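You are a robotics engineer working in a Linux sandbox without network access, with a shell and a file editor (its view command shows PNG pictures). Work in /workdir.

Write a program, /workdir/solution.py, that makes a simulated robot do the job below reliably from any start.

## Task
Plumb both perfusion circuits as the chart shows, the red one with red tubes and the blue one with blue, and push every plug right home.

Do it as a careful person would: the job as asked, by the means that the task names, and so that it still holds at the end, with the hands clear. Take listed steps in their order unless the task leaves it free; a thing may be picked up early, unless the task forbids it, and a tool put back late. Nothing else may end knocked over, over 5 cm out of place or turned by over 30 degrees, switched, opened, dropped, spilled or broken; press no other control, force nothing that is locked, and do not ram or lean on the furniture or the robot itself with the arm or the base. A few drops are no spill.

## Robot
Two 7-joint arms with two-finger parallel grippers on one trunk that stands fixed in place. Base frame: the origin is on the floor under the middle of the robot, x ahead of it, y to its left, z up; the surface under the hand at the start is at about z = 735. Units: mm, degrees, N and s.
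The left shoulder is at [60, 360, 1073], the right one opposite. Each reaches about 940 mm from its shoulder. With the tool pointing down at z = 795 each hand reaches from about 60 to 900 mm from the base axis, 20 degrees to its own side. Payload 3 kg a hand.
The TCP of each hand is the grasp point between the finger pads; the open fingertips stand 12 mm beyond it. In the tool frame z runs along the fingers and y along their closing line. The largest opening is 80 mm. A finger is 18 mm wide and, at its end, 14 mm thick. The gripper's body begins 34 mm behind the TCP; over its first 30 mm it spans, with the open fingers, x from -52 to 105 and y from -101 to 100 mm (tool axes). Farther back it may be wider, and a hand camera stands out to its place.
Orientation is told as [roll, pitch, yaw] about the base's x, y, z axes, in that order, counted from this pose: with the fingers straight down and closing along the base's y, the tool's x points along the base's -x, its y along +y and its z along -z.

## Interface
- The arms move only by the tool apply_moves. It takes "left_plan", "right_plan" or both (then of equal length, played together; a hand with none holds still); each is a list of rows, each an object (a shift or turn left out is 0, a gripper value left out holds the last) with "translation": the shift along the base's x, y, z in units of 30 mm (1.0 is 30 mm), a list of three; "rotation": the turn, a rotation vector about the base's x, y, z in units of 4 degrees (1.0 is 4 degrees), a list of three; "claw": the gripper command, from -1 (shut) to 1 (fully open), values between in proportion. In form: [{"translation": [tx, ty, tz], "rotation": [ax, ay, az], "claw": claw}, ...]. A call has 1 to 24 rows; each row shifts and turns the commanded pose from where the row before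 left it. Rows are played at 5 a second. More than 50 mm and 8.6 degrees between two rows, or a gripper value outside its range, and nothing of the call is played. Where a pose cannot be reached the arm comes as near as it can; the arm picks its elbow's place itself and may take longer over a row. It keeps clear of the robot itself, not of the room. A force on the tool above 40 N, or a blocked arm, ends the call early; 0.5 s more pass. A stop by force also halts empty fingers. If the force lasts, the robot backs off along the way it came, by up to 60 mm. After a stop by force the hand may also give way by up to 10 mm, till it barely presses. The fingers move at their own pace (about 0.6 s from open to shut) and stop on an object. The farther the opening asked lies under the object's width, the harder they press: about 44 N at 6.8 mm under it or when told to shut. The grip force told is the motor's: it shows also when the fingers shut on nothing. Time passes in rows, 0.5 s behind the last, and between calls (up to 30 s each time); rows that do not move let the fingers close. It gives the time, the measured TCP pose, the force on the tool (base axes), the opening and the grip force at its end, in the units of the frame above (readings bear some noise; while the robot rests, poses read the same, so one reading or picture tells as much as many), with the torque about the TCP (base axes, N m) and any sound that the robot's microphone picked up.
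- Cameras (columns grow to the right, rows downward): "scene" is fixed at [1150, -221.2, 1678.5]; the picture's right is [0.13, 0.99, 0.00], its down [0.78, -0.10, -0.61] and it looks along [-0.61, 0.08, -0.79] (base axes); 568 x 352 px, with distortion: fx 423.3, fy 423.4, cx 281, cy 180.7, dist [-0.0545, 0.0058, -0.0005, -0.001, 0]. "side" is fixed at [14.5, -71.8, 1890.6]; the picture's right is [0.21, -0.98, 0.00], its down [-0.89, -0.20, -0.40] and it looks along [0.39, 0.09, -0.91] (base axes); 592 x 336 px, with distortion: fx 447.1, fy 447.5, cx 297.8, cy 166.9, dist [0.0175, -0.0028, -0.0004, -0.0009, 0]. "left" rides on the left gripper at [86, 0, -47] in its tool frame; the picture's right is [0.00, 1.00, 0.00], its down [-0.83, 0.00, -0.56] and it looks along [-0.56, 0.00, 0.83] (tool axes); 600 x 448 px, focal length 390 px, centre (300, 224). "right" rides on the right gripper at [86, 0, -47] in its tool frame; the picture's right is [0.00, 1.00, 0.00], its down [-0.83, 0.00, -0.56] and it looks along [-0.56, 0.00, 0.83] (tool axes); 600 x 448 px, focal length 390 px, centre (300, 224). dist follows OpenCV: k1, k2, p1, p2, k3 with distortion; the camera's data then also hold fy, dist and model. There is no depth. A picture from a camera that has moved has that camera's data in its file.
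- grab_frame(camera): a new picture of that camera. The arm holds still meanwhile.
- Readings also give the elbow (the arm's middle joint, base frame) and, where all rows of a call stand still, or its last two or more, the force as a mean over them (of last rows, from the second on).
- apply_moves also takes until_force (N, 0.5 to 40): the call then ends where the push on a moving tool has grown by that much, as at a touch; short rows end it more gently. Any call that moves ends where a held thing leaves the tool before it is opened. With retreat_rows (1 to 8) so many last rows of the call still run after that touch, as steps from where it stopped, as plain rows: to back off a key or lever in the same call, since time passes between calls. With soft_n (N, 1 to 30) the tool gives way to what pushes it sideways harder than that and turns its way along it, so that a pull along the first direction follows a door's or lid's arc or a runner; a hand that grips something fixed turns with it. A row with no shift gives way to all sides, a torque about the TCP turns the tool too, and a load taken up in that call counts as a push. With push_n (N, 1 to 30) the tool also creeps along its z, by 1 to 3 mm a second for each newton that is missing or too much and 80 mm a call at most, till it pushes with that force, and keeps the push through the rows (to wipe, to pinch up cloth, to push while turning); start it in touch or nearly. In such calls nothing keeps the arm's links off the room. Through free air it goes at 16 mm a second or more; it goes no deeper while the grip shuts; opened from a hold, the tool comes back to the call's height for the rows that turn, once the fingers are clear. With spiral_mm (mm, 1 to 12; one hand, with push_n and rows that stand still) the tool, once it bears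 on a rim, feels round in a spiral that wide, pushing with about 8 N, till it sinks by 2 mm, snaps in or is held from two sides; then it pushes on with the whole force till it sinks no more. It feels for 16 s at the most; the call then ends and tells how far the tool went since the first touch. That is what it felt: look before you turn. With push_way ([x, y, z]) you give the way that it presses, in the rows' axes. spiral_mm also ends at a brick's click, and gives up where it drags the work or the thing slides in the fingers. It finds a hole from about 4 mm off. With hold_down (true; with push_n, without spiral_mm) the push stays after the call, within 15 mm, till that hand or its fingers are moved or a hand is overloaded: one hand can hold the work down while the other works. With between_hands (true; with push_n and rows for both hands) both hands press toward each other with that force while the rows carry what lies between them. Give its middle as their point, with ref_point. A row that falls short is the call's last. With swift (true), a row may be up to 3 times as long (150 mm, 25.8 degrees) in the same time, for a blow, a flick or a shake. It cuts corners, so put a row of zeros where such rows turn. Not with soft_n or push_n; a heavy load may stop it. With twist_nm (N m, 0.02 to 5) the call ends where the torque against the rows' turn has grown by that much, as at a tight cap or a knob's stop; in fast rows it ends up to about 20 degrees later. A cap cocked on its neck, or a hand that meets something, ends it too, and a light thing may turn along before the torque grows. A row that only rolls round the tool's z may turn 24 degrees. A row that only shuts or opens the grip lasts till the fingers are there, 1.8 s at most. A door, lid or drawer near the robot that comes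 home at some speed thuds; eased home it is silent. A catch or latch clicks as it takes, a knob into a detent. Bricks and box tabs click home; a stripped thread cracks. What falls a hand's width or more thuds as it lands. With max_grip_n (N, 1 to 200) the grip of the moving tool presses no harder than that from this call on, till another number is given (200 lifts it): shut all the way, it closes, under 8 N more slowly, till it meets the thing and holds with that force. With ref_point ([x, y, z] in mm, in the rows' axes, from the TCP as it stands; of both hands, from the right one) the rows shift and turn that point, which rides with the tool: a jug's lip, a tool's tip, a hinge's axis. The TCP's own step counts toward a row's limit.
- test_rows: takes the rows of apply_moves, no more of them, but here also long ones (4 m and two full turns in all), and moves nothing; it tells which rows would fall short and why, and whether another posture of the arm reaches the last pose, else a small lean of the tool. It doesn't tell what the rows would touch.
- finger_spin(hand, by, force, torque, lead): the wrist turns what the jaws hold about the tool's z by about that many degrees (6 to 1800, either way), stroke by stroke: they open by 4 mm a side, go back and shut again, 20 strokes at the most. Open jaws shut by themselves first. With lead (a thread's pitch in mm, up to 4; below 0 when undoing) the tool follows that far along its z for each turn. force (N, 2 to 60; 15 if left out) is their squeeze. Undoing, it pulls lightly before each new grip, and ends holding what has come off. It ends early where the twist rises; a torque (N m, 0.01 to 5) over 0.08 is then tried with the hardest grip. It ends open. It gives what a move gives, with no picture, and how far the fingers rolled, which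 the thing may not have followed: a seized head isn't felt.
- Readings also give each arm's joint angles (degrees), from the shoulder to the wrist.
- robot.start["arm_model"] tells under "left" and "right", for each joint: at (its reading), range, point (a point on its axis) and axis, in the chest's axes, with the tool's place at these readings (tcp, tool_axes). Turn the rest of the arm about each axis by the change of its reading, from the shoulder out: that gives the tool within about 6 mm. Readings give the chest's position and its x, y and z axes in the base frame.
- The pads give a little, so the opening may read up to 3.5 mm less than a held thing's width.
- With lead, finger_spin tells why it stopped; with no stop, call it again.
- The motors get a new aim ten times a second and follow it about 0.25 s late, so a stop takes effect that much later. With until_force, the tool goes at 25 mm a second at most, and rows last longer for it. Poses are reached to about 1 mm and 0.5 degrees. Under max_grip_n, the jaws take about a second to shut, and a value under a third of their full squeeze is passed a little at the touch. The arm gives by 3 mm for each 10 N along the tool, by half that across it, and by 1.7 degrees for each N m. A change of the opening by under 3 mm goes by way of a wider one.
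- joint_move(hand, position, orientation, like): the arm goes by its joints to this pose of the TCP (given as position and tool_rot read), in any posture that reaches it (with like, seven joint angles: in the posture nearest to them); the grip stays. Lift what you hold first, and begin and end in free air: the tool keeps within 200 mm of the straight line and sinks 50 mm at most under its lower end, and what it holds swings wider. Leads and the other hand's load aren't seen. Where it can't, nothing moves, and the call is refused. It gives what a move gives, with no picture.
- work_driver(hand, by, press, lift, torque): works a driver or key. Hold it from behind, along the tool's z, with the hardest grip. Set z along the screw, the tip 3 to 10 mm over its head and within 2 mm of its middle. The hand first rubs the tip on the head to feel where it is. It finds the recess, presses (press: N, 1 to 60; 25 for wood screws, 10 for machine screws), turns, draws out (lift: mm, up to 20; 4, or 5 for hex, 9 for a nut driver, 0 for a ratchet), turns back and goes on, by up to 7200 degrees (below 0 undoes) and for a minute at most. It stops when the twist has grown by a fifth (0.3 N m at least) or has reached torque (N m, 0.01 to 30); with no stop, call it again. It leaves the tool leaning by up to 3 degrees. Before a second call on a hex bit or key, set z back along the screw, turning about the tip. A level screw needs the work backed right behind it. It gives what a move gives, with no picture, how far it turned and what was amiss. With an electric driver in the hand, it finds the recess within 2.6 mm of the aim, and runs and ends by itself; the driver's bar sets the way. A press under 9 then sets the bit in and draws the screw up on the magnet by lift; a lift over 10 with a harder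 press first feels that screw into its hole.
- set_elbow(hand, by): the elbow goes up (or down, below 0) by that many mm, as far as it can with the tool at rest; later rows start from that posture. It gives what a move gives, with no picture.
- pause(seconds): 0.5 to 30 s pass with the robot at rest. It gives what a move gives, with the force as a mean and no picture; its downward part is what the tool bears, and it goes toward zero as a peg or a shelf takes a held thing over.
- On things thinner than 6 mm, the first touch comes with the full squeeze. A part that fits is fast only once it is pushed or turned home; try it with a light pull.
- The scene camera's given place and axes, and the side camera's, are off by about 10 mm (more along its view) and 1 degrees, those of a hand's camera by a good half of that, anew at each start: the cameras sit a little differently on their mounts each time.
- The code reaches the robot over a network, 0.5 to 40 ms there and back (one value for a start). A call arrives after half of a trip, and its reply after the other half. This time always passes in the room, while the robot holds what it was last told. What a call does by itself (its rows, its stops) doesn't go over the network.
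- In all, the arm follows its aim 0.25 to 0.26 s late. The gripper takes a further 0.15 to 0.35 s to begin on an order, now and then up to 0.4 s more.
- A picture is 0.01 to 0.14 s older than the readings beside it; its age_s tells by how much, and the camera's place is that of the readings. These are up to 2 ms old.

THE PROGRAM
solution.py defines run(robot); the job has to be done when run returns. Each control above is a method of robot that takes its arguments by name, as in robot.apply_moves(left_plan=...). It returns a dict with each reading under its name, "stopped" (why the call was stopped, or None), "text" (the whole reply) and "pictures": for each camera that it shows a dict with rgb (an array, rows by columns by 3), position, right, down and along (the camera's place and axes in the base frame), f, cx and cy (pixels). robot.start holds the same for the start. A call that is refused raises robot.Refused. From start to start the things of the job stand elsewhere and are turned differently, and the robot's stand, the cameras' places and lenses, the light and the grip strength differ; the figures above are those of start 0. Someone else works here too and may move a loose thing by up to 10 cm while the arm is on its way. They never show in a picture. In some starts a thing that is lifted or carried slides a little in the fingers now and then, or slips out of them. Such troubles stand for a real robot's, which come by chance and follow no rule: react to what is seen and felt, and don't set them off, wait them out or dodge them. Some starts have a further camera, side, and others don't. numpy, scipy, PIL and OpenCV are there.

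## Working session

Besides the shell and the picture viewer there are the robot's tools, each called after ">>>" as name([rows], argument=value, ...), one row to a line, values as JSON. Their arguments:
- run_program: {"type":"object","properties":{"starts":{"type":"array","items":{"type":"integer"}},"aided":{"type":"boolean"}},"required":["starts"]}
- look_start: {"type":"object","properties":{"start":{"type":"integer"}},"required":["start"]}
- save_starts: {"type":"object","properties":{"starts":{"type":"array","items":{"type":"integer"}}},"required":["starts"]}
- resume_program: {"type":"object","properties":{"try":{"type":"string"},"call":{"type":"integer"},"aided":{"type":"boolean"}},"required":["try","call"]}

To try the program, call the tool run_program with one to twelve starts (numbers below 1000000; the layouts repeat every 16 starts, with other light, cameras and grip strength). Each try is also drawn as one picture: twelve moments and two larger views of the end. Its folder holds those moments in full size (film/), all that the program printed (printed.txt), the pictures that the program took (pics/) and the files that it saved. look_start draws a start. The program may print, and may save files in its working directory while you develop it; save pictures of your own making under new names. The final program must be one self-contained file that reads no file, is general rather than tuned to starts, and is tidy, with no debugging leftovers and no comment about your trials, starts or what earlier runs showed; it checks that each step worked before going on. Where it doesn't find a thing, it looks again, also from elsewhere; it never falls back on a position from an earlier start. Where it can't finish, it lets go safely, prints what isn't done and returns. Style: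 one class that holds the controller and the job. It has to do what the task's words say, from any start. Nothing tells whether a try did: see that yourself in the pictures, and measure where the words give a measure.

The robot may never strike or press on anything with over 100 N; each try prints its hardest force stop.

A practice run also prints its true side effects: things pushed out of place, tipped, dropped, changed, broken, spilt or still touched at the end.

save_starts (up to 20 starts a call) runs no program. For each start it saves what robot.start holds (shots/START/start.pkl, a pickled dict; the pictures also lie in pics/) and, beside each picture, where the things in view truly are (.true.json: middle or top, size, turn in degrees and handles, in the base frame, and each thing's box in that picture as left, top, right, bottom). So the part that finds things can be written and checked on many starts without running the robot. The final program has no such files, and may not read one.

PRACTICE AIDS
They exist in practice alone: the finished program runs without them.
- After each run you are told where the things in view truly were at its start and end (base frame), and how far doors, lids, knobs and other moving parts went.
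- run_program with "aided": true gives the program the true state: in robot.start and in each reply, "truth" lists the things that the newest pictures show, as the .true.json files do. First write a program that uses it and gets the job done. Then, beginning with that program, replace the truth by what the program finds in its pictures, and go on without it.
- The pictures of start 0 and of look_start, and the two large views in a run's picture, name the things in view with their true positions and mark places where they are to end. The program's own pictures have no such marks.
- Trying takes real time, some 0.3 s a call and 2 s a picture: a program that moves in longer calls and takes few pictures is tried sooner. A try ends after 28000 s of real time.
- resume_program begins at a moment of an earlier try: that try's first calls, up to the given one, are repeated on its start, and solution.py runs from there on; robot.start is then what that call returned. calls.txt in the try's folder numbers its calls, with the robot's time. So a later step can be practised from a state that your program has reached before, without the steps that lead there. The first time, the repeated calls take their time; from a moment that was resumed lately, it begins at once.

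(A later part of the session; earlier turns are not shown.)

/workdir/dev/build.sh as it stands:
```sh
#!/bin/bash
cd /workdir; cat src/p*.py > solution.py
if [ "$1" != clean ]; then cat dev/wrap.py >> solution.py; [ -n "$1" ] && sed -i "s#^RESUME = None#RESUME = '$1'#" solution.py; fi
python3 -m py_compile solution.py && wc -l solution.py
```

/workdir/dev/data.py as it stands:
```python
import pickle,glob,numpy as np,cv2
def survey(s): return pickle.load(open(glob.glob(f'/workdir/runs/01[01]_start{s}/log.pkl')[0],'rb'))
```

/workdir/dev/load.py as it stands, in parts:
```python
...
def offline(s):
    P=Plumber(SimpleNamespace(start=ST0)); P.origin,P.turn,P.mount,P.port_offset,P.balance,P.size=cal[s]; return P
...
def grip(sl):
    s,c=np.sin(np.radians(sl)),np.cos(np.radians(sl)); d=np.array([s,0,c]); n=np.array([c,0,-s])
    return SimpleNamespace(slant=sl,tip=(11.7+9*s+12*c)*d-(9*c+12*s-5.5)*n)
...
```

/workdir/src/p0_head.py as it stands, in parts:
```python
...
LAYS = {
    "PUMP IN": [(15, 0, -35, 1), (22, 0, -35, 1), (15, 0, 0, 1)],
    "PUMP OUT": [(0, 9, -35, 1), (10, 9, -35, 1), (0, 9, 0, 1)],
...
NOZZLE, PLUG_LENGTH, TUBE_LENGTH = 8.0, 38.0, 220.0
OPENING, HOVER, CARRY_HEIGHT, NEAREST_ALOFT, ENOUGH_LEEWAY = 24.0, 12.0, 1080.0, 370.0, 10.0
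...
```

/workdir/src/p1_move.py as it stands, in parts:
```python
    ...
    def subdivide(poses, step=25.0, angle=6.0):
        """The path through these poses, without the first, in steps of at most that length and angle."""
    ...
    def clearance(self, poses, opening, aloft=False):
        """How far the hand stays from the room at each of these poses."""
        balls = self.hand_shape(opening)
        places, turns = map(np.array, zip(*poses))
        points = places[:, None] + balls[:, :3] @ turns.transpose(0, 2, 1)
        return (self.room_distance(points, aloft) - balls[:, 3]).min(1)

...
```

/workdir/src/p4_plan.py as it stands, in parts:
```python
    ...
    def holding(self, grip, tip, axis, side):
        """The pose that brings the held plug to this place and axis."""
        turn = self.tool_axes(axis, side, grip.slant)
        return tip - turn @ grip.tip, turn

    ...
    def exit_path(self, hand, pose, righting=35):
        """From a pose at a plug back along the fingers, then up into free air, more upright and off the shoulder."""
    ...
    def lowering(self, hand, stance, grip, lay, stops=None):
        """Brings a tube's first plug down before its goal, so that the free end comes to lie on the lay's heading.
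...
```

```bash
cd /workdir; cat src/p5_job.py; cat dev/wrap.py
```

```text
    # ------------------------------------------------------------------ looking about

    def look(self, camera):
        time.sleep(0.3)
        return self.view(camera, self.act("grab_frame", camera=camera)["pictures"][camera])

    def look_from(self, hand, outlooks, count=None):
        """Pictures from the first few of these outlooks (place on the rig, distance, heading, tilt) in reach."""
        self.park(OTHER[hand])
        views = []
        for uvz, distance, heading, tilt in outlooks:
            turn = self.tool_axes(-UP, self.heading(hand, heading), tilt - CAMERA_TILT)
            pose = self.place(hand, uvz) - turn @ (distance * CAMERA_ALONG + CAMERA_AT), turn
            if len(views) != count and self.clearance([pose], 80, aloft=True)[0] > 0 and self.go(hand, pose):
                views.append(self.look(hand))
        return views

    def park(self, hand):
        rest = np.array([330, self.origin[1] + 400 * SIDE[hand], 1130]), TOOL_DOWN
        if np.linalg.norm(self.pose(hand)[0] - rest[0]) > 30 and not self.go(hand, rest):
            raise RuntimeError(f"the {hand} arm cannot make room")

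    def survey(self):
        """Finds the rig and measures its ports and the hand cameras."""
        for hand, side in SIDE.items():
            place, turn = self.pose(hand)
            self.follow(hand, [(place + 90 * UP, turn)])
            self.go(hand, (np.array([400.0, 340 * side - 40, 1130]), self.spin(np.eye(3)[0], -20 * side) @ TOOL_DOWN))
        overview = [self.look(camera) for camera in ("scene", *SIDE)]
        self.match_rig(overview)
        views = []
        for outlooks in RIG_OUTLOOKS:
            for hand in SIDE:
                views += self.look_from(hand, outlooks)
            if self.calibrate(views):
                return
            self.match_rig(overview + views)
        raise RuntimeError("the rig's ports were not found")

    def free_plugs(self, hand, views):
        """The plugs of this hand's colour in the pictures that are not seated."""
        seats = [mouth - BODY_HALF * way for mouth, way in (self.port(*key) for key in self.seated)]
        self.in_sight = [plug for plug in self.find_plugs(views, COLOUR[hand])
                         if plug.fit > 0.48 and all(np.linalg.norm(plug.centre - seat) > 15 for seat in seats)]
        return self.in_sight

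    def tube_fit(self, hand, views, anchor, plug):
        """How much of a tube between the plug in that port and this plug shows in the pictures, from 0 to 1."""
        root, way = self.tube_root(hand, anchor), self.port(hand, anchor)[1]
        collar = plug.tip - PLUG_LENGTH * plug.axis
        if np.linalg.norm(collar - root) > TUBE_LENGTH + 8:
            return 0.0
        t = np.linspace(0, 1, 36)[:, None]
        basis = [1, 5, 10, 10, 5, 1] * t ** np.arange(6) * (1 - t) ** np.arange(5, -1, -1)
        gaps = [cv2.distanceTransform((view.tint[COLOUR[hand]] < 0.35).astype(np.uint8), cv2.DIST_L2, 3)
                for view in views]
        leads = np.array([root, root - 44 * way, collar - 44 * plug.axis, collar])

        def trace(x):
            ends = np.tile(leads, (len(x), 1, 1))
            curves = basis @ np.concatenate([ends[:, :2], x.reshape(-1, 2, 3), ends[:, 2:]], 1)
            seen = np.array([self.in_frame(view, curves) for view in views])
            misses = np.array([self.sample(view, gap, curves) for view, gap in zip(views, gaps)])
            return curves, seen, misses

        def score(x):
            curves, seen, misses = trace(x)
            length = np.linalg.norm(np.diff(curves, axis=1), axis=2).sum(1)
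            return -np.where(seen, np.sqrt(np.minimum(misses, 30) + 1), 1.5).mean((0, 2)) - abs(length - TUBE_LENGTH) / 80

        start = (np.array([[2, 1], [1, 2]]) @ leads[1:3] / 3).ravel()
        tries = np.array([self.climb(score, start, [spread] * 6, 14) for spread in (15, 30, 50, 70)])
        _, seen, misses = trace(tries[np.argmax(score(tries))][None])
        return float(((seen & (misses < 2.5)).sum(0) >= np.maximum(seen.sum(0) * 0.6, 1)).mean())

    def look_at(self, hand, u, v, distance, bearings):
        return self.look_from(hand, [((u, v, 25), distance, *bearing) for bearing in bearings], 3)

    def find_tail(self, hand, anchor):
        """Yields, from ever more pictures, the free plug of the tube that is seated in that port, and the pictures."""
        port = np.array(PORTS[anchor][:2])
        landing, views = LANDINGS.get(anchor, port), []
        for area, distance, bearings in ((landing, 290, BEARINGS), ((landing + port) / 2, 360, BEARINGS[3:])):
            views += self.look_at(hand, *area, distance, bearings)
            plugs = [plug for plug in self.free_plugs(hand, views)
                     if all(np.linalg.norm(plug.tip - other.tip) > 5 for other in self.loose[hand])]
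            fits = [self.tube_fit(hand, views, anchor, plug) for plug in plugs]
            if plugs and max(fits) > 0.85:
                yield plugs[np.argmax(fits)], views

    def find_loose(self, hand):
        """Yields, for one area after another, the plugs of tubes that lie loose there and the pictures of them."""
        anchors = [port for link in LINKS for port, other in (link, link[::-1])
                   if (hand, port) in self.seated and (hand, other) not in self.seated]
        self.loose[hand] = []
        for area in [None] + SEARCH_AREAS:
            views = self.look_at(hand, *area, 320, BEARINGS) if area else self.look_from(hand, TABLE_OUTLOOKS)
            plugs = [plug for plug in self.free_plugs(hand, views) if self.rig_distance(plug.centre) < 30
                     and all(self.tube_fit(hand, views, anchor, plug) < 0.85 for anchor in anchors)]
            self.loose[hand] += plugs
            yield plugs, views

    def inspect(self, hand):
        """Looks at every port of this hand's circuit and notes whether it is open or its plug is home or proud."""
        views = self.look_from(hand, RIG_OUTLOOKS[0] + RIG_OUTLOOKS[1])
        gaps = np.arange(-3, 8.1, 0.5)
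        for key in product([hand], PORTS):
            mouth, way = self.port(*key)
            centres = mouth - (BODY_HALF + gaps[:, None]) * way
            fits = [self.plug_likeness(view, COLOUR[hand], centres, np.tile(way, (len(gaps), 1)))
                    for view in views if self.in_frame(view, centres[0], 18)]
            holes = [patch[2].max() for patch in (self.port_patch(view, key, 2) for view in views) if patch]
            if holes and np.median(holes) > 0.35:
                self.seated.discard(key)
            elif len(fits) > 1 and np.mean(fits, 0).max() > 0.2:
                gap = gaps[np.argmax(np.mean(fits, 0))]
                self.seated.add(key)
                if gap > 2.7:
                    self.proud[key] = gap

    # ------------------------------------------------------------------ handling plugs

    def lag(self, hand):
        return self.aim[hand][0] - self.pose(hand)[0]

    def approach(self, hand, plan):
        """Comes down to the last stop before a plug."""
        self.grasps_tried.append(plan.grasp.pose)
        self.set_claw(hand, plan.grasp.opening)
        if not self.travel(hand, plan.approach[0], plan.q):
            raise RuntimeError("there is no free way for the arm")
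        self.move(hand, plan.approach[1:-1])

    def sweep(self, hand, plan):
        self.approach(hand, plan)
        place, turn = plan.grasp.pose
        self.follow(hand, [(place + self.lag(hand), turn)], step=6, until_force=6)
        self.follow(hand, [(self.aim[hand][0] + plan.grasp.stroke + UP, turn)], step=3, until_force=6)

    def pick(self, hand, plan, views=None):
        """Takes the plug, after a close look if it is known from pictures; gives the grasp as made and the grip."""
        self.approach(hand, plan)
        grasp = plan.grasp
        if views:
            plug = self.fit_plug(views + [self.look(hand)], COLOUR[hand], grasp.plug.centre, grasp.plug.axis)
            if plug is None or plug.last_fit < 0.45 or np.linalg.norm(plug.tip - grasp.plug.tip) > 7:
                raise RuntimeError("the plug is not where it was seen")
            grasp = self.grasp(plug, grasp.side, grasp.slant, grasp.skew) or grasp
        place, turn = grasp.pose[0] + self.lag(hand), grasp.pose[1]
        self.move(hand, [(place - 22 * turn[:, 2], turn)])
        if self.follow(hand, [(place, turn)], step=6, until_force=8) > 4.5:
            raise RuntimeError("something is in the fingers' way")
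        self.trail = []
        if not 10 < self.set_claw(hand, 0) < 13.5:
            raise RuntimeError("the fingers did not close on one plug")
        grasp.pose = self.pose(hand)
        return grasp, self.grip_at(grasp, grasp.pose)

    def fetch(self, hand, plan, views):
        """Lifts a loose tube by a plug; gives the grip."""
        grasp, grip = self.pick(hand, plan, views)
        self.carry(hand, [(None, pose) for pose in self.lifting(grasp, plan.pitch)], slack=40)
        return grip

    def lower(self, hand, grip, lays):
        """Brings the tube that hangs from the hand down in one of these ways; gives the stance that it comes to."""
        for _ in range(3):
            route = self.plan_lowering(hand, grip, lays)
            if route and self.travel(hand, route.path[0], route.q):
                self.lays_tried[hand, route.lay] += 1
                self.carry(hand, route.waypoints)
                return route.stance
        raise RuntimeError("there is no free way to bring the tube down")

    def insert(self, hand, port, stance, grip):
        """Feels the held plug into its port and pushes it till it snaps home."""
        mouth, way, side = stance
        for offset in (0, 4, -4):
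            place, turn = self.holding(grip, mouth - 2.5 * way + offset * side, way, side)
            self.follow(hand, [(place + self.lag(hand), turn)], step=6, until_force=8)
            snaps = self.heard.count("snap")
            self.act("apply_moves", **{hand + "_plan": [{}] * 3}, push_n=14, push_way=way.tolist(), spiral_mm=4)
            place, turn = self.aim[hand] = self.pose(hand)
            if self.heard.count("snap") > snaps:
                self.seated.add((hand, port))
                self.trail, self.grasps_tried, self.shunned = [], [], []
                return
            self.move(hand, [(place - HOVER * way, turn)])
            if not self.holds(hand):
                break
        raise RuntimeError("the plug did not go in")

    def put_back(self, hand):
        """Takes a plug that is still held back along the way that it came."""
        for q, pose in self.trail[::-1]:
            if self.holds(hand) and (q is None or not self.swing(hand, q, pose)):
                self.follow(hand, [pose], 18, until_force=10)

    def let_go(self, hand):
        """Opens the fingers and withdraws by the way that the arm can best follow."""
        width = self.reading[hand + "_grip_width"]
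        self.set_claw(hand, min(width + 12, 80) if self.reading[hand + "_grasp_force"] > 5 else max(width, OPENING))
        paths = [self.exit_path(hand, self.pose(hand), righting) for righting in (35, 0)]
        self.follow(hand, max((self.reachable(hand, path) for path in paths),
                              key=lambda steps: min(steps[-1][0][2] - paths[0][-1][0][2], -1)))

    # ------------------------------------------------------------------ the job

    def seat_first(self, hand, port):
        """Seats a loose tube's plug in this port, or shifts a tube that lies badly; False if none can be taken.

        Of several tubes, one that lies where the free end is to come down goes first.
        """
        for plugs, views in self.find_loose(hand):
            in_the_way = [plug for plug in plugs if len(plugs) > 2
                          and np.linalg.norm(self.local(hand, plug.centre)[:2] - LANDINGS[port]) < 65]
            rounds = [(in_the_way, COST_LIMITS[0]), *product([plugs], COST_LIMITS)]
            if any(self.handle_loose(hand, port, group, views, limit) for group, limit in rounds):
                return True
        return False

    def handle_loose(self, hand, port, plugs, views, limit):
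        """Seats one of these plugs, else lays it elsewhere, else pushes it aside; False if each costs too much."""
        grasps = [grasp for grasp in self.grasps(plugs, views, SLANTS + STEEP_SLANTS) if grasp.cost < limit]
        to_port, to_table = self.port_lays(hand, port), self.table_lays(hand)
        if plan := self.plan_fetch(hand, [grasp for grasp in grasps if grasp.slant in SLANTS], to_port):
            grip = self.fetch(hand, plan, views)
            self.insert(hand, port, self.lower(hand, grip, to_port), grip)
        elif plan := self.plan_fetch(hand, grasps, to_table):
            self.lower(hand, self.fetch(hand, plan, views), to_table)
        elif plan := self.plan_sweep(hand, plugs, limit):
            self.sweep(hand, plan)
        return bool(plan)

    def seat_second(self, hand, port, anchor):
        """Seats in this port the free end of the tube that is in the anchor port; False if it cannot be taken."""
        for plug, views in self.find_tail(hand, anchor):
            if plan := self.plan_arch(hand, port, anchor, self.grasps([plug], views, SLANTS)):
                _, grip = self.pick(hand, plan, views)
                self.carry(hand, [(None, plan.path[0]), *plan.waypoints])
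                self.insert(hand, port, plan.stance, grip)
                return True
        return False

    def regrasp(self, hand, port, proud=0, lays=None):
        """Takes the plug that stands in this port; gives the plan and the grip."""
        self.seated.discard((hand, port))
        try:
            self.park(OTHER[hand])
            plan = self.plan_regrasp(hand, port, proud, lays)
            if plan is None:
                raise RuntimeError("the plug in the port is out of reach")
            return plan, self.pick(hand, plan)[1]
        except RuntimeError:
            self.seated.add((hand, port))
            raise

    def unplug(self, hand, port):
        """Draws a tube's first plug out again and lays the tube on the table, to begin anew."""
        plan, grip = self.regrasp(hand, port, lays=self.port_lays(hand, port))
        self.carry(hand, [(None, plan.path[0]), *plan.waypoints])
        self.lower(hand, grip, self.table_lays(hand))

    def push_home(self, hand, port):
        plan, grip = self.regrasp(hand, port, self.proud[hand, port])
        del self.proud[hand, port]
        self.insert(hand, port, plan.stance, grip)

    def attempt(self, hand, port, other, number):
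        """Does the next thing that this port needs, and lets go; False if there is nothing left to try."""
        try:
            if (hand, port) in self.proud:
                self.push_home(hand, port)
            elif (hand, other) not in self.seated:
                return port in LAYS and (self.seat_first(hand, port) or number == 1)
            elif (len(self.grasps_tried) > 2 or not self.seat_second(hand, port, other)) and other in LAYS:
                self.unplug(hand, other)
        except RuntimeError as setback:
            print(f"{COLOUR[hand]} {port}: {setback}")
            with suppress(RuntimeError):
                self.put_back(hand)
        finally:
            self.let_go(hand)
        return True

    def open_steps(self):
        """The ports still to do, in their order, each with its hand and the port at the other end of its tube.

        Both pump outlets come before the traps, whose plugs would be in the way; a hand does one tube at a time.
        """
        steps = []
        for link in LINKS:
            ends = (link, link[::-1])
            if link[0] == "PUMP OUT":
                steps += [(hand, *end) for end in ends for hand in SIDE]
            else:
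                steps += [(hand, *end) for hand in SIDE for end in ends]
        steps = [step for step in steps if step[:2] not in self.seated or step[:2] in self.proud]
        begun = {step for step in steps if (step[0], step[2]) in self.seated}
        return sorted(steps, key=lambda step: step not in begun and step[0] in {hand for hand, _, _ in begun})

    def work(self):
        """Attempts the first open step till none is left; inspects the rig at the end and when a plug pops out."""
        attempts = Counter()
        while steps := [step for step in self.open_steps() if attempts[step] < ATTEMPTS]:
            attempts[steps[0]] += 1
            if not self.attempt(*steps[0], attempts[steps[0]]):
                attempts[steps[0]] = ATTEMPTS
            if "pop" in self.heard or not self.open_steps():
                self.heard.clear()
                for hand in SIDE:
                    with suppress(RuntimeError):
                        self.inspect(hand)

    def plumb(self):
        try:
            self.survey()
            self.work()
        except RuntimeError as reason:
            print(f"Stopped: {reason}")
        for hand in SIDE:
            with suppress(RuntimeError):
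                self.park(hand)
        undone = [f"{COLOUR[hand]} {port}" for hand, port, _ in self.open_steps()]
        print("Not done: " + ", ".join(undone) if undone else "Both circuits are plumbed and every plug is home.")


def run(robot):
    Plumber(robot).plumb()


import pickle, os, sys, traceback
np.set_printoptions(precision=1, suppress=True, linewidth=220)
RESUME = None
HOLDPICS = True
class Dev(Plumber):
    def __init__(s, robot):
        s.f = open('dev.txt', 'w'); s.n = 0; s.pics = []; s.stack = []; s.extra = {}
        if RESUME:
            Plumber.__init__(s, SimpleNamespace(start=pickle.load(open('/workdir/shots/0/start.pkl', 'rb')))); st = pickle.load(open(RESUME, 'rb')); s.__dict__.update(st); s.robot = robot; s.reading = robot.start
        else: Plumber.__init__(s, robot)
    def note(s, *a): print('[%d t%.0f]' % (s.n, s.reading['time']), *a, file=s.f, flush=True)
    def act(s, name, **kw):
        try: r = Plumber.act(s, name, **kw); s.n += 1
        except s.robot.Refused as e: s.note('REFUSED', name, str(e)[:300], s.angles(kw.get('hand', 'left')).round(), np.round(kw.get('like', 0))); raise
        if name == 'grab_frame':
            d = dict(r['pictures'][kw['camera']]); d.update(cam=kw['camera'], n=s.n, tag='/'.join(s.stack), truth=r.get('truth'), state={k: v for k, v in s.reading.items() if k not in ('pictures', 'truth', 'arm_model')}, seated=set(s.seated), **s.extra)
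            os.makedirs('log', exist_ok=True); pickle.dump(d, open('log/%04d.pkl' % s.n, 'wb')); s.truth = r.get('truth')
        else:
            ex = [l for l in r['text'].split('\n') if not l.startswith(('left_', 'right_', 'chest', 'time', 'stops so', 'truth', 'head pan')) and 'joints allow' not in l]
            if ex: s.note('   ', name, ex)
            if name == 'joint_move':
                e = np.abs(s.angles(kw['hand']) - kw['like']).max()
                if e > 12: s.note('    posture differs', s.angles(kw['hand']), np.array(kw['like']))
        return r
    def attempt(s, hand, port, other, number):
        pickle.dump({k: v for k, v in s.__dict__.items() if k not in ('robot', 'f', 'reading', 'pics')}, open('state%04d.pkl' % s.n, 'wb'))
        s.note('=== seat', hand[0], port, '#%d' % number, 'cpu %.0f' % time.process_time()); s.extra = dict(step=(hand, port, other))
        return Plumber.attempt(s, hand, port, other, number)
    def put_back(s, hand):
        s.note('!!! setback', sys.exc_info()[1], 'w', s.reading[hand + '_grip_width']); s.look('scene'); s.look(hand); return Plumber.put_back(s, hand)
    def sweep(s, hand, plan): Plumber.sweep(s, hand, plan); s.look(hand)
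    def unplug(s, hand, port): s.note('!!! unplug'); return Plumber.unplug(s, hand, port)
    def lower(s, hand, grip, lays):
        if len(lays) > 10: s.note('!!! table')
        return Plumber.lower(s, hand, grip, lays)
    def inspect(s, hand):
        Plumber.inspect(s, hand); s.note('inspected', hand, sum(k[0] == hand for k in s.seated), s.proud)
    def calibrate(s, views):
        r = Plumber.calibrate(s, views); s.note('cal', r, len(views), s.origin, s.size); return r
    def find_plugs(s, views, colour):
        r = Plumber.find_plugs(s, views, colour); h = 'left' if colour == 'red' else 'right'
        s.note('  plugs', len(views), len(r)); s.note('#', ' '.join('%s%.2f' % (s.local(h, p.tip).round().astype(int), p.fit) for p in r)); return r
    def tube_fit(s, hand, views, anchor, plug):
        r = Plumber.tube_fit(s, hand, views, anchor, plug)
        if r: s.note('  tube', s.local(hand, plug.tip).round(), '%.2f/%.2f' % (r, plug.fit))
        return r
    def choose(s, options, assess):
        if not options: return None
        t = time.process_time(); b = Plumber.choose(options, assess); h = s.extra['step'][0]; d = ''
        if b and hasattr(b, 'grasp') and not hasattr(b.grasp, 'plug'): d = '!!! sweep %s %.0f lean%.0f' % (s.local(h, b.grasp.pose[0]).round(), np.linalg.norm(b.grasp.stroke), np.degrees(np.arccos(-b.grasp.pose[1][2, 2])))
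        elif b and hasattr(b, 'grasp'): d = '%s sl%d sk%d c%.0f p%s' % (s.local(h, b.grasp.tip).round(), b.grasp.slant, b.grasp.skew, b.grasp.cost, getattr(b, 'pitch', ''))
        if b and hasattr(b, 'lay'): d += ' lay%s' % (b.lay,)
        elif b and hasattr(b, 'stance'): d += ' st%.0f' % np.degrees(np.arctan2(b.stance[2][1] * SIDE[h], -b.stance[2][0] if b.stance[1][2] < -.5 else b.stance[2][2]))
        s.note('  plan %d %.0fs' % (len(options), time.process_time() - t), d, b and 'lee%.0f' % b.leeway); return b
    def pick(s, hand, plan, views=None):
        g, grip = Plumber.pick(s, hand, plan, views); s.extra['grip'] = grip
        if HOLDPICS: s.look(hand)
        s.note('  picked %.2f' % getattr(g.plug, 'last_fit', 0), 'w', s.reading[hand + '_grip_width'], s.true_tip(hand, grip)); return g, grip
    def true_tip(s, hand, grip):
        T = [np.array(t['centre']) for t in (getattr(s, 'truth', None) or []) if t['name'] == COLOUR[hand] + ' plug']
        if not T: return ''
        p, R = s.pose(hand); a = np.radians(grip.slant); d = np.array([np.sin(a), 0, np.cos(a)]); n = np.array([np.cos(a), 0, -np.sin(a)])
        e = (min(T, key=lambda c: np.linalg.norm(c - p)) - p) @ R + 15 * d - grip.tip
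        return 'true %.1f %.1f' % (e @ d, e @ n) if np.linalg.norm(e) < 15 else ''
    def insert(s, hand, port, stance, grip):
        if HOLDPICS: s.look(hand)
        try: return Plumber.insert(s, hand, port, stance, grip)
        finally:
            p, R = s.pose(hand); e = p + R @ grip.tip - stance[0]
            s.note('  in %.1f %.1f %.1f' % (e @ stance[1], e @ stance[2], e @ R[:, 1]), 'w', s.reading[hand + '_grip_width'])
    def follow(s, hand, poses, *a, **kw):
        r = Plumber.follow(s, hand, poses, *a, **kw)
        if r > 4: s.note('    short', s.pose(hand)[0] - poses[-1][0], s.angles(hand).round(), s.reading[hand + '_force'])
        return r
def tagged(name):
    f = getattr(Dev, name)
    def g(s, *a, **k):
        s.stack.append(name)
        try: return f(s, *a, **k)
        finally: s.stack.pop()
    setattr(Dev, name, g)
for name in ('survey', 'seat_first', 'seat_second', 'unplug', 'put_back', 'pick', 'insert', 'inspect'):
    if hasattr(Dev, name): tagged(name)
def run(robot):
    d = Dev(robot)
    try: d.work() if RESUME else d.plumb()
    except Exception as e: traceback.print_exc(file=d.f); print("CRASH", repr(e))
    d.note('END', len(d.seated), 'cpu %.0f' % time.process_time()); print('seated', len(d.seated), 'calls', d.n)
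```

```bash
cd /workdir; dev/build.sh; cd dev; cat t_lays.py; cat mock.py; cat ev.py; time python3 t_lays.py
```

```text
1328 solution.py
exec(open('/workdir/dev/load.py').read())
for rig in((477,-164),(501,-144),(503,-58),(529,48),(627,-92)):
  for h in SIDE:
    P=offline(16); P.origin=np.array([*rig,735.]); line=''
    for link in LINKS:
        port=link[0]; line+=' | '
        for c,o in P.port_lays(h,port):
            r=P.plan_lowering(h,grip(45),[(0,o)]); line+='%3d'%(r.leeway if r else -1)
        r=P.plan_regrasp(h,port,0,P.port_lays(h,port)); line+=' u%2d'%(r.leeway if r else -1)
        P.seated|={(k,p) for k in SIDE for p in link}
    r=P.plan_lowering(h,grip(45),P.table_lays(h)); r2=P.plan_lowering(h,grip(90),P.table_lays(h))
    print(rig,h[0],line,r and (r.lay,int(r.leeway)),r2 and (r2.lay,int(r2.leeway)),flush=True)
# dry run of solution.py (dev build) on a kinematic fake with injected mishaps: mock.py rigx rigy seed p
import sys,os,pickle,copy,time
os.makedirs('/tmp/mock',exist_ok=True); os.chdir('/tmp/mock'); time.sleep=lambda t:None
exec(open('/workdir/solution.py').read())
ST0=pickle.load(open('/workdir/shots/0/start.pkl','rb')); rig=[float(sys.argv[1]),float(sys.argv[2]),735.]; R=np.random.default_rng(int(sys.argv[3])); PF=float(sys.argv[4])
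class Fake:
    class Refused(Exception): pass
    def __init__(s): s.start=ST0; s.r={k:v for k,v in ST0.items() if k not in('pictures','arm_model')}; s.K=Plumber(s)
    def out(s,text='',stopped=None): return dict(copy.deepcopy(s.r),text=text,stopped=stopped)
    def put(s,h,pose,q): s.r[h+'_position']=list(pose[0]); s.r[h+'_tool_rot']=list(Rotation.from_matrix(pose[1]@TOOL_DOWN).as_euler('xyz',degrees=True)); s.r[h+'_joint angles']=list(q); s.K.reading=s.r
    def grab_frame(s,camera): return dict(s.out(),pictures={camera:ST0['pictures'][camera]})
    def joint_move(s,hand,position,orientation,like):
        if R.random()<PF/10: raise s.Refused('no')
        s.put(hand,(position,Rotation.from_euler('xyz',orientation,degrees=True).as_matrix()@TOOL_DOWN),like)
        if 2<s.r[hand+'_grip_width']<17 and R.random()<PF/20: s.r[hand+'_grip_width']=0; return s.out('','lost')
        return s.out()
    def apply_moves(s,left_plan=None,right_plan=None,**kw):
        h='left' if left_plan else 'right'; s.K.reading=s.r; p,T=s.K.pose(h); q=s.K.angles(h)[None]
        for row in left_plan or right_plan:
            t,w=np.array(row.get('translation',[0,0,0])),np.array(row.get('rotation',[0,0,0])); assert np.linalg.norm(t)*30<=50 and np.linalg.norm(w)*4<=8.6
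            p=p+30*t; T=Rotation.from_rotvec(4*w,degrees=True).as_matrix()@T; q,_=s.K.converge(h,q,(p,T),3)
            if 'claw' in row: s.r[h+'_grip_width']=(row['claw']+1)*40 or (12 if R.random()>PF/2 else 0)
        s.put(h,(p,T),q[0])
        return s.out('heard: snap' if 'spiral_mm' in kw and R.random()>PF*2 else 'heard: pop' if R.random()<PF/50 else '')
def mk(P,h,u,v,head,tilt):
    a=P.heading(h,head)*np.cos(np.radians(tilt))-UP*np.sin(np.radians(tilt)); tip=P.place(h,(u,v,1.3 if tilt else 6.7)); return SimpleNamespace(tip=tip,axis=a,centre=tip-19*a,fit=.8,last_fit=.9)
def survey(s): s.origin=np.array(rig)
def find_plugs(s,views,colour):
    h,port,other=s.extra['step']; n=R.normal(size=3)
    if R.random()<PF: return []
    if 'seat_second' in s.stack or (h,other) in s.seated:
        u,v,hd,t={'PUMP IN':(-188,92,0,30),'PUMP OUT':(-190,45,0,30),'CHIP IN':(-80,277,102,48),'CHIP OUT':(-30,325,115,40)}.get(other,(-100,250,90,30))
        return [mk(s,h,u+4*n[0],v+4*n[1],hd+8*n[2],t)]
    u,v,a=R.uniform(-30,70),R.uniform(250,420),R.normal()*12; c,d=148*np.cos(np.radians(a)),148*np.sin(np.radians(a))
    return [mk(s,h,u-c,max(v+d,245),a,0),mk(s,h,u+c,max(v-d,245),a+180,0)]
Dev.survey=survey; Plumber.find_plugs=find_plugs; Plumber.tube_fit=lambda s,h,v,a,p:1.0*('seat_second' in s.stack)
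def fit_plug(s,views,colour,centre,axis): return SimpleNamespace(centre=centre,axis=axis,tip=centre+19*axis,fit=.8,last_fit=.9 if R.random()>PF/2 else 0)
Plumber.fit_plug=fit_plug
def inspect(s,h):
    s.look_from(h,RIG_OUTLOOKS[0][:1])
    if R.random()<PF and (k:=[k for k in s.seated if k[0]==h]): s.proud[k[R.integers(len(k))]]=4
Plumber.inspect=inspect
run(Fake())
import sys,re,glob
# events only
for f in sys.argv[1:]:
    step=''; out=[]; ins=[]; lee=[]
    for l in open(f+'/dev.txt'):
        l=re.sub(r"'hardest press[^']*',? ?",'',l.rstrip())
        if '=== seat' in l: step=' '.join(l.split()[4:-2]); continue
        if m:=re.search(r'\]   in (\S+) (\S+) (\S+)',l): ins.append(float(m[1]))
        if "'heard: snap', 'stopped in row 3" in l and 'it sank and bears' in l: continue
        if any(k in l for k in ('!!!','stopped','short','heard','REFUSED','Trace','Error','cal False','table')) or ('inspected' in l and '8 {}' not in l):
            l=re.sub(r'array\(|\)|\(|\'|"','',l); l=re.sub(r'\s+',' ',l).replace('[ ','[').replace('., ',' ').replace('. ',' ').replace(', ',' ').replace('.]',']')
            l=re.sub(r'the force on the tool changed by as much.*tool got','FORCE',l).replace('joint_move it found no way there; nothing moved','')
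            l=re.sub(r'^\[(\d+) t\d+\]',r'\1',l)
            if 'REFUSED' in l and out and 'REFUSED' in out[-1]: out[-1]+='+'; continue
            out.append(step+': '+l[:260])
    print('#####',f[5:],'depths %.1f..%.1f'%(min(ins),max(ins)) if ins else ''); print('\n'.join(out))
(477, -164) l  |  20 -1 17 u18 |  17 22 17 u18 |  16 18 15 19 18 u16 |  18 22 18 22 18 18 19 u23 ((420, 180, -30, 1), 29) ((380, 180, -30, 1), 10)
(477, -164) r  |  15 -1  4 u13 |   9 15 -1 u13 |   4 -1  8  7 -1 u 7 |  -1 -1 -1 -1 -1  3  5 u-1 ((420, 0, -30, 1), 13) ((420, 0, -30, 1), 24)
(501, -144) l  |  18 -1 25 u20 |  19 20 31 u20 |  17 20 16 18 18 u18 |  22 18 19 21 19 18 19 u18 ((420, 180, -30, 1), 23) ((420, 0, 0, 1), 8)
(501, -144) r  |  19 -1  7 u13 |  11 17 -1 u 8 |  12  7 15  9  6 u10 |  -1 -1 -1 -1 -1  6  3 u-1 ((420, 0, -30, 1), 10) ((420, 0, -30, 1), 27)
(503, -58) l  |  19 -1 19 u16 |  12 29 27 u15 |  18 18 20 16 20 u18 |  18 18 17 16 22 17 17 u17 ((420, 180, -30, 1), 27) ((420, 180, 0, 1), 7)
(503, -58) r  |  19 -1 15 u20 |  17 25 14 u16 |  15 15 20 18 15 u15 |   4  7 10  6  6 -1  4 u 6 ((420, 180, -30, 1), 40) ((420, 0, -30, 1), 17)
(529, 48) l  |  19 -1 19 u14 |  15 26 16 u17 |  18 20 18 18 17 u19 |  12 11 16 14 13 10 14 u12 ((420, 180, -30, 1), 18) ((420, 180, -30, 1), 18)
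(529, 48) r  |  18 -1 31 u18 |  14 24 29 u14 |  19 20 21 17 19 u18 |  18 17 18 18 22 18 18 u17 ((420, 180, -30, 1), 42) ((420, 0, -30, 1), 27)
(627, -92) l  |  20 -1 30 u18 |  23 19 19 u17 |  18 22 20 17 20 u19 |  32 23 23 20 18 24 29 u26 ((420, 0, 0, 1), 11) ((420, 0, -30, 1), 10)
(627, -92) r  |  25 -1 30 u13 |  19 23 14 u18 |  30 28 20 20 27 u32 |  18 19 18 13 18 18 18 u18 ((420, 0, 0, 1), 17) ((420, 0, -30, 1), 18)
real	0m58.426s
user	0m58.002s
sys	0m0.323s
```

```bash
cd /workdir; (timeout 550 python3 dev/mock.py 525 -100 3 0.3 | tail -30; grep -c . /tmp/mock/dev.txt; grep -n "Trace\|Error" /tmp/mock/dev.txt | head); nproc; cat dev/load.py; cat dev/show.py dev/mont.py
```

```text
red PUMP IN: the fingers did not close on one plug
red PUMP IN: the plug did not go in
red FEED: the plug did not go in
blue PUMP OUT: the plug did not go in
blue PUMP OUT: the plug did not go in
blue PUMP OUT: the fingers did not close on one plug
red PUMP OUT: the plug in the port is out of reach
red PUMP OUT: the plug in the port is out of reach
red PUMP OUT: the plug in the port is out of reach
red PUMP OUT: the plug in the port is out of reach
red PUMP OUT: the plug in the port is out of reach
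red PUMP OUT: the plug in the port is out of reach
red PUMP OUT: the plug in the port is out of reach
red PUMP OUT: the plug in the port is out of reach
red PUMP OUT: the plug in the port is out of reach
blue CHIP IN: the fingers did not close on one plug
blue CHIP IN: the plug did not go in
blue TRAP OUT: the fingers did not close on one plug
red CHIP OUT: the fingers did not close on one plug
red CHIP OUT: the arm was stopped on its way
blue CHIP IN: the plug did not go in
red WASTE: the fingers did not close on one plug
Not done: red PUMP OUT
seated 16 calls 1337
1400
2
import sys,time,glob,pickle; sys.path.insert(0,'/workdir/dev')
from data import *
SRC=''.join(open(f).read() for f in sorted(glob.glob('/workdir/src/p*.py')))
exec(SRC)
np.set_printoptions(precision=1,suppress=True,linewidth=200)
cal=pickle.load(open('/workdir/dev/cal.pkl','rb'))
ST0=pickle.load(open('/workdir/shots/0/start.pkl','rb'))
def offline(s):
    P=Plumber(SimpleNamespace(start=ST0)); P.origin,P.turn,P.mount,P.port_offset,P.balance,P.size=cal[s]; return P
def true_plugs(truth,colour):
    out=[]; tubes=[t for t in truth if t['name']==colour+' tube']
    for t in truth:
        if t['name']!=colour+' plug': continue
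        c=np.array(t['centre']); tilt=np.radians(t['tilt']); a=np.radians(t['yaw']+90); hor=np.array([np.cos(a),np.sin(a),0])
        cs=np.concatenate([x['corners'] for x in tubes]); e=cs[np.argmin(np.abs(np.linalg.norm(cs-c,axis=1)-21)+np.abs(np.cross(cs-c,hor)[:,2]))]
        if hor@(c-e)<0: hor=-hor
        d=hor*np.sin(tilt)-UP*np.cos(tilt); out.append(SimpleNamespace(tip=c+15*d,axis=d,centre=c-4*d,fit=1))
    return out
def restore(run,n):
    f=max(x for x in glob.glob(f'/workdir/runs/{run}/state*.pkl') if int(x[-8:-4])<=n)
    P=Plumber(SimpleNamespace(start=ST0)); P.__dict__.update(pickle.load(open(f,'rb'))); return P
def pic(run,n): return pickle.load(open(f'/workdir/runs/{run}/log/%04d.pkl'%n,'rb'))
def grip(sl):
    s,c=np.sin(np.radians(sl)),np.cos(np.radians(sl)); d=np.array([s,0,c]); n=np.array([c,0,-s])
    return SimpleNamespace(slant=sl,tip=(11.7+9*s+12*c)*d-(9*c+12*s-5.5)*n)
def tailplug(P,h,u,v,head,tilt=38):
    a=P.heading(h,head)*np.cos(np.radians(tilt))-UP*np.sin(np.radians(tilt)); tip=P.place(h,(u,v,1.3))
    return SimpleNamespace(tip=tip,axis=a,centre=tip-19*a)
import sys,re
for f in sys.argv[1:]:
    print('#####',f); out=''
    for l in open(f+'/dev.txt'):
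        l=re.sub(r"'hardest press[^']*',? ?",'',l.rstrip())
        if "'heard: snap', 'stopped in row 3" in l and 'it sank and bears' in l: continue
        if 'posture differs' in l or '] # ' in l: continue
        l=re.sub(r'array\(|\)|\(|\'|"','',l); l=re.sub(r'\s+',' ',l).replace('[ ','[').replace('., ',' ').replace('. ',' ').replace(', ',' ').replace('.]',']')
        l=l.replace("the force on the tool changed by as much as was asked; the commanded pose now lies on the row's line as far along as the tool got".replace("'",''),'FORCE')
        m=re.match(r'\[(\d+) t\d+\] (.*)',l)
        if not m: out+='\n'+l; continue
        if m[2].startswith('==='): out+='\n'+m[1]+' '+m[2][9:]
        else: out+=' |'+m[2][:230]
    print(out)
import sys,pickle,glob,numpy as np,cv2
# mont.py run:n[+k] ... : montage of the logged pictures at or after call n
ims=[]
for a in sys.argv[1:]:
    run,n=a.split(':'); n,k=(n+'+1').split('+')[:2]
    fs=[f for f in sorted(glob.glob(f'/workdir/runs/{run}/log/*')) if int(f[-8:-4])>=int(n)][:int(k)]
    for f in fs:
        d=pickle.load(open(f,'rb')); im=np.zeros((448,600,3),np.uint8); r=d['rgb'][:448,:600]; im[:r.shape[0],:r.shape[1]]=r
        cv2.putText(im,f"{run[-7:]} {d['n']} {d['cam']} {d['tag']}",(4,14),0,0.5,(255,255,0),1); ims.append(im)
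c=min(3,len(ims)); ims+=[ims[0]*0]*(-len(ims)%c)
cv2.imwrite('/workdir/v/m.png',np.vstack([np.hstack(ims[i:i+c]) for i in range(0,len(ims),c)])[...,::-1])
```

```bash
cd /workdir; sed -i 's/"PUMP IN": \[(15, 0, -35, 1), (22, 0, -35, 1), (15, 0, 0, 1)\]/"PUMP IN": [(15, 0, -35, 1), (10, 0, -35, 1), (15, 0, 0, 1)]/' src/p0_head.py; cd dev; python3 t_lays.py | cut -c1-40; cd ..; dev/build.sh
```

```text
(477, -164) l  |  20 -1 17 u18 |  17 22 
(477, -164) r  |  15 -1  4 u13 |   9 15 
(501, -144) l  |  18 -1 25 u20 |  19 20 
(501, -144) r  |  19 -1  7 u13 |  11 17 
(503, -58) l  |  19 -1 19 u16 |  12 29 2
(503, -58) r  |  19 -1 15 u20 |  17 25 1
(529, 48) l  |  19 -1 19 u14 |  15 26 16
(529, 48) r  |  18 -1 31 u18 |  14 24 29
(627, -92) l  |  20 -1 30 u18 |  23 19 1
(627, -92) r  |  25 -1 30 u13 |  19 23 1
1328 solution.py
```

```bash
cd /workdir/dev; cat > t_y.py <<'E'
exec(open('/workdir/dev/load.py').read())
P=offline(16); h='left'
for sl in (40,45,50,55,62,70):
  line=''
  for st in (0,5,10,12,15,18,20,22,26,30):
    stance=P.stance(h,'PUMP IN',st); g=grip(sl); mouth,way,side=stance
    home=P.holding(g,mouth+NOZZLE*way,way,side); leaving=[home]+P.exit_path(h,home)[:2]
    a=P.clearance([home]+P.subdivide(leaving,10),OPENING).min()
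    path=P.lowering(h,stance,g,(st,0,-35,1)); steps=P.subdivide(path,15)
    line+=' %d:(%.1f %.1f)'%(st,a,P.clearance(steps,12).min())
  print(sl,line)
E
python3 t_y.py
```

```text
40  0:(-4.2 -14.1) 5:(2.3 -7.8) 10:(2.8 -4.0) 12:(2.4 -1.3) 15:(1.9 -1.2) 18:(1.4 -1.9) 20:(1.1 -2.4) 22:(0.7 -4.9) 26:(-0.2 -8.8) 30:(-6.2 -8.6)
45  0:(1.9 -10.2) 5:(3.4 -5.3) 10:(3.4 0.2) 12:(3.4 3.0) 15:(3.4 5.1) 18:(3.4 2.8) 20:(3.4 0.6) 22:(3.4 -1.0) 26:(3.4 -6.4) 30:(1.3 -8.3)
50  0:(3.4 -6.7) 5:(3.4 -1.6) 10:(3.4 4.5) 12:(3.4 7.2) 15:(3.4 10.9) 18:(3.4 6.9) 20:(3.4 4.6) 22:(3.4 2.6) 26:(3.4 -0.5) 30:(3.4 -4.2)
55  0:(3.4 -3.3) 5:(3.4 2.5) 10:(3.4 8.7) 12:(3.4 11.4) 15:(3.4 15.1) 18:(3.4 11.1) 20:(3.4 8.7) 22:(3.4 6.6) 26:(3.4 3.8) 30:(3.4 0.8)
62  0:(3.4 1.9) 5:(3.4 8.5) 10:(3.4 14.6) 12:(3.4 17.3) 15:(3.4 20.9) 18:(3.4 17.0) 20:(3.4 14.6) 22:(3.4 12.5) 26:(3.4 9.2) 30:(3.4 6.5)
70  0:(3.4 8.0) 5:(3.4 15.1) 10:(3.4 21.2) 12:(3.4 23.4) 15:(3.4 23.4) 18:(3.4 23.4) 20:(3.4 21.5) 22:(3.4 19.4) 26:(3.4 16.1) 30:(3.4 13.2)
```

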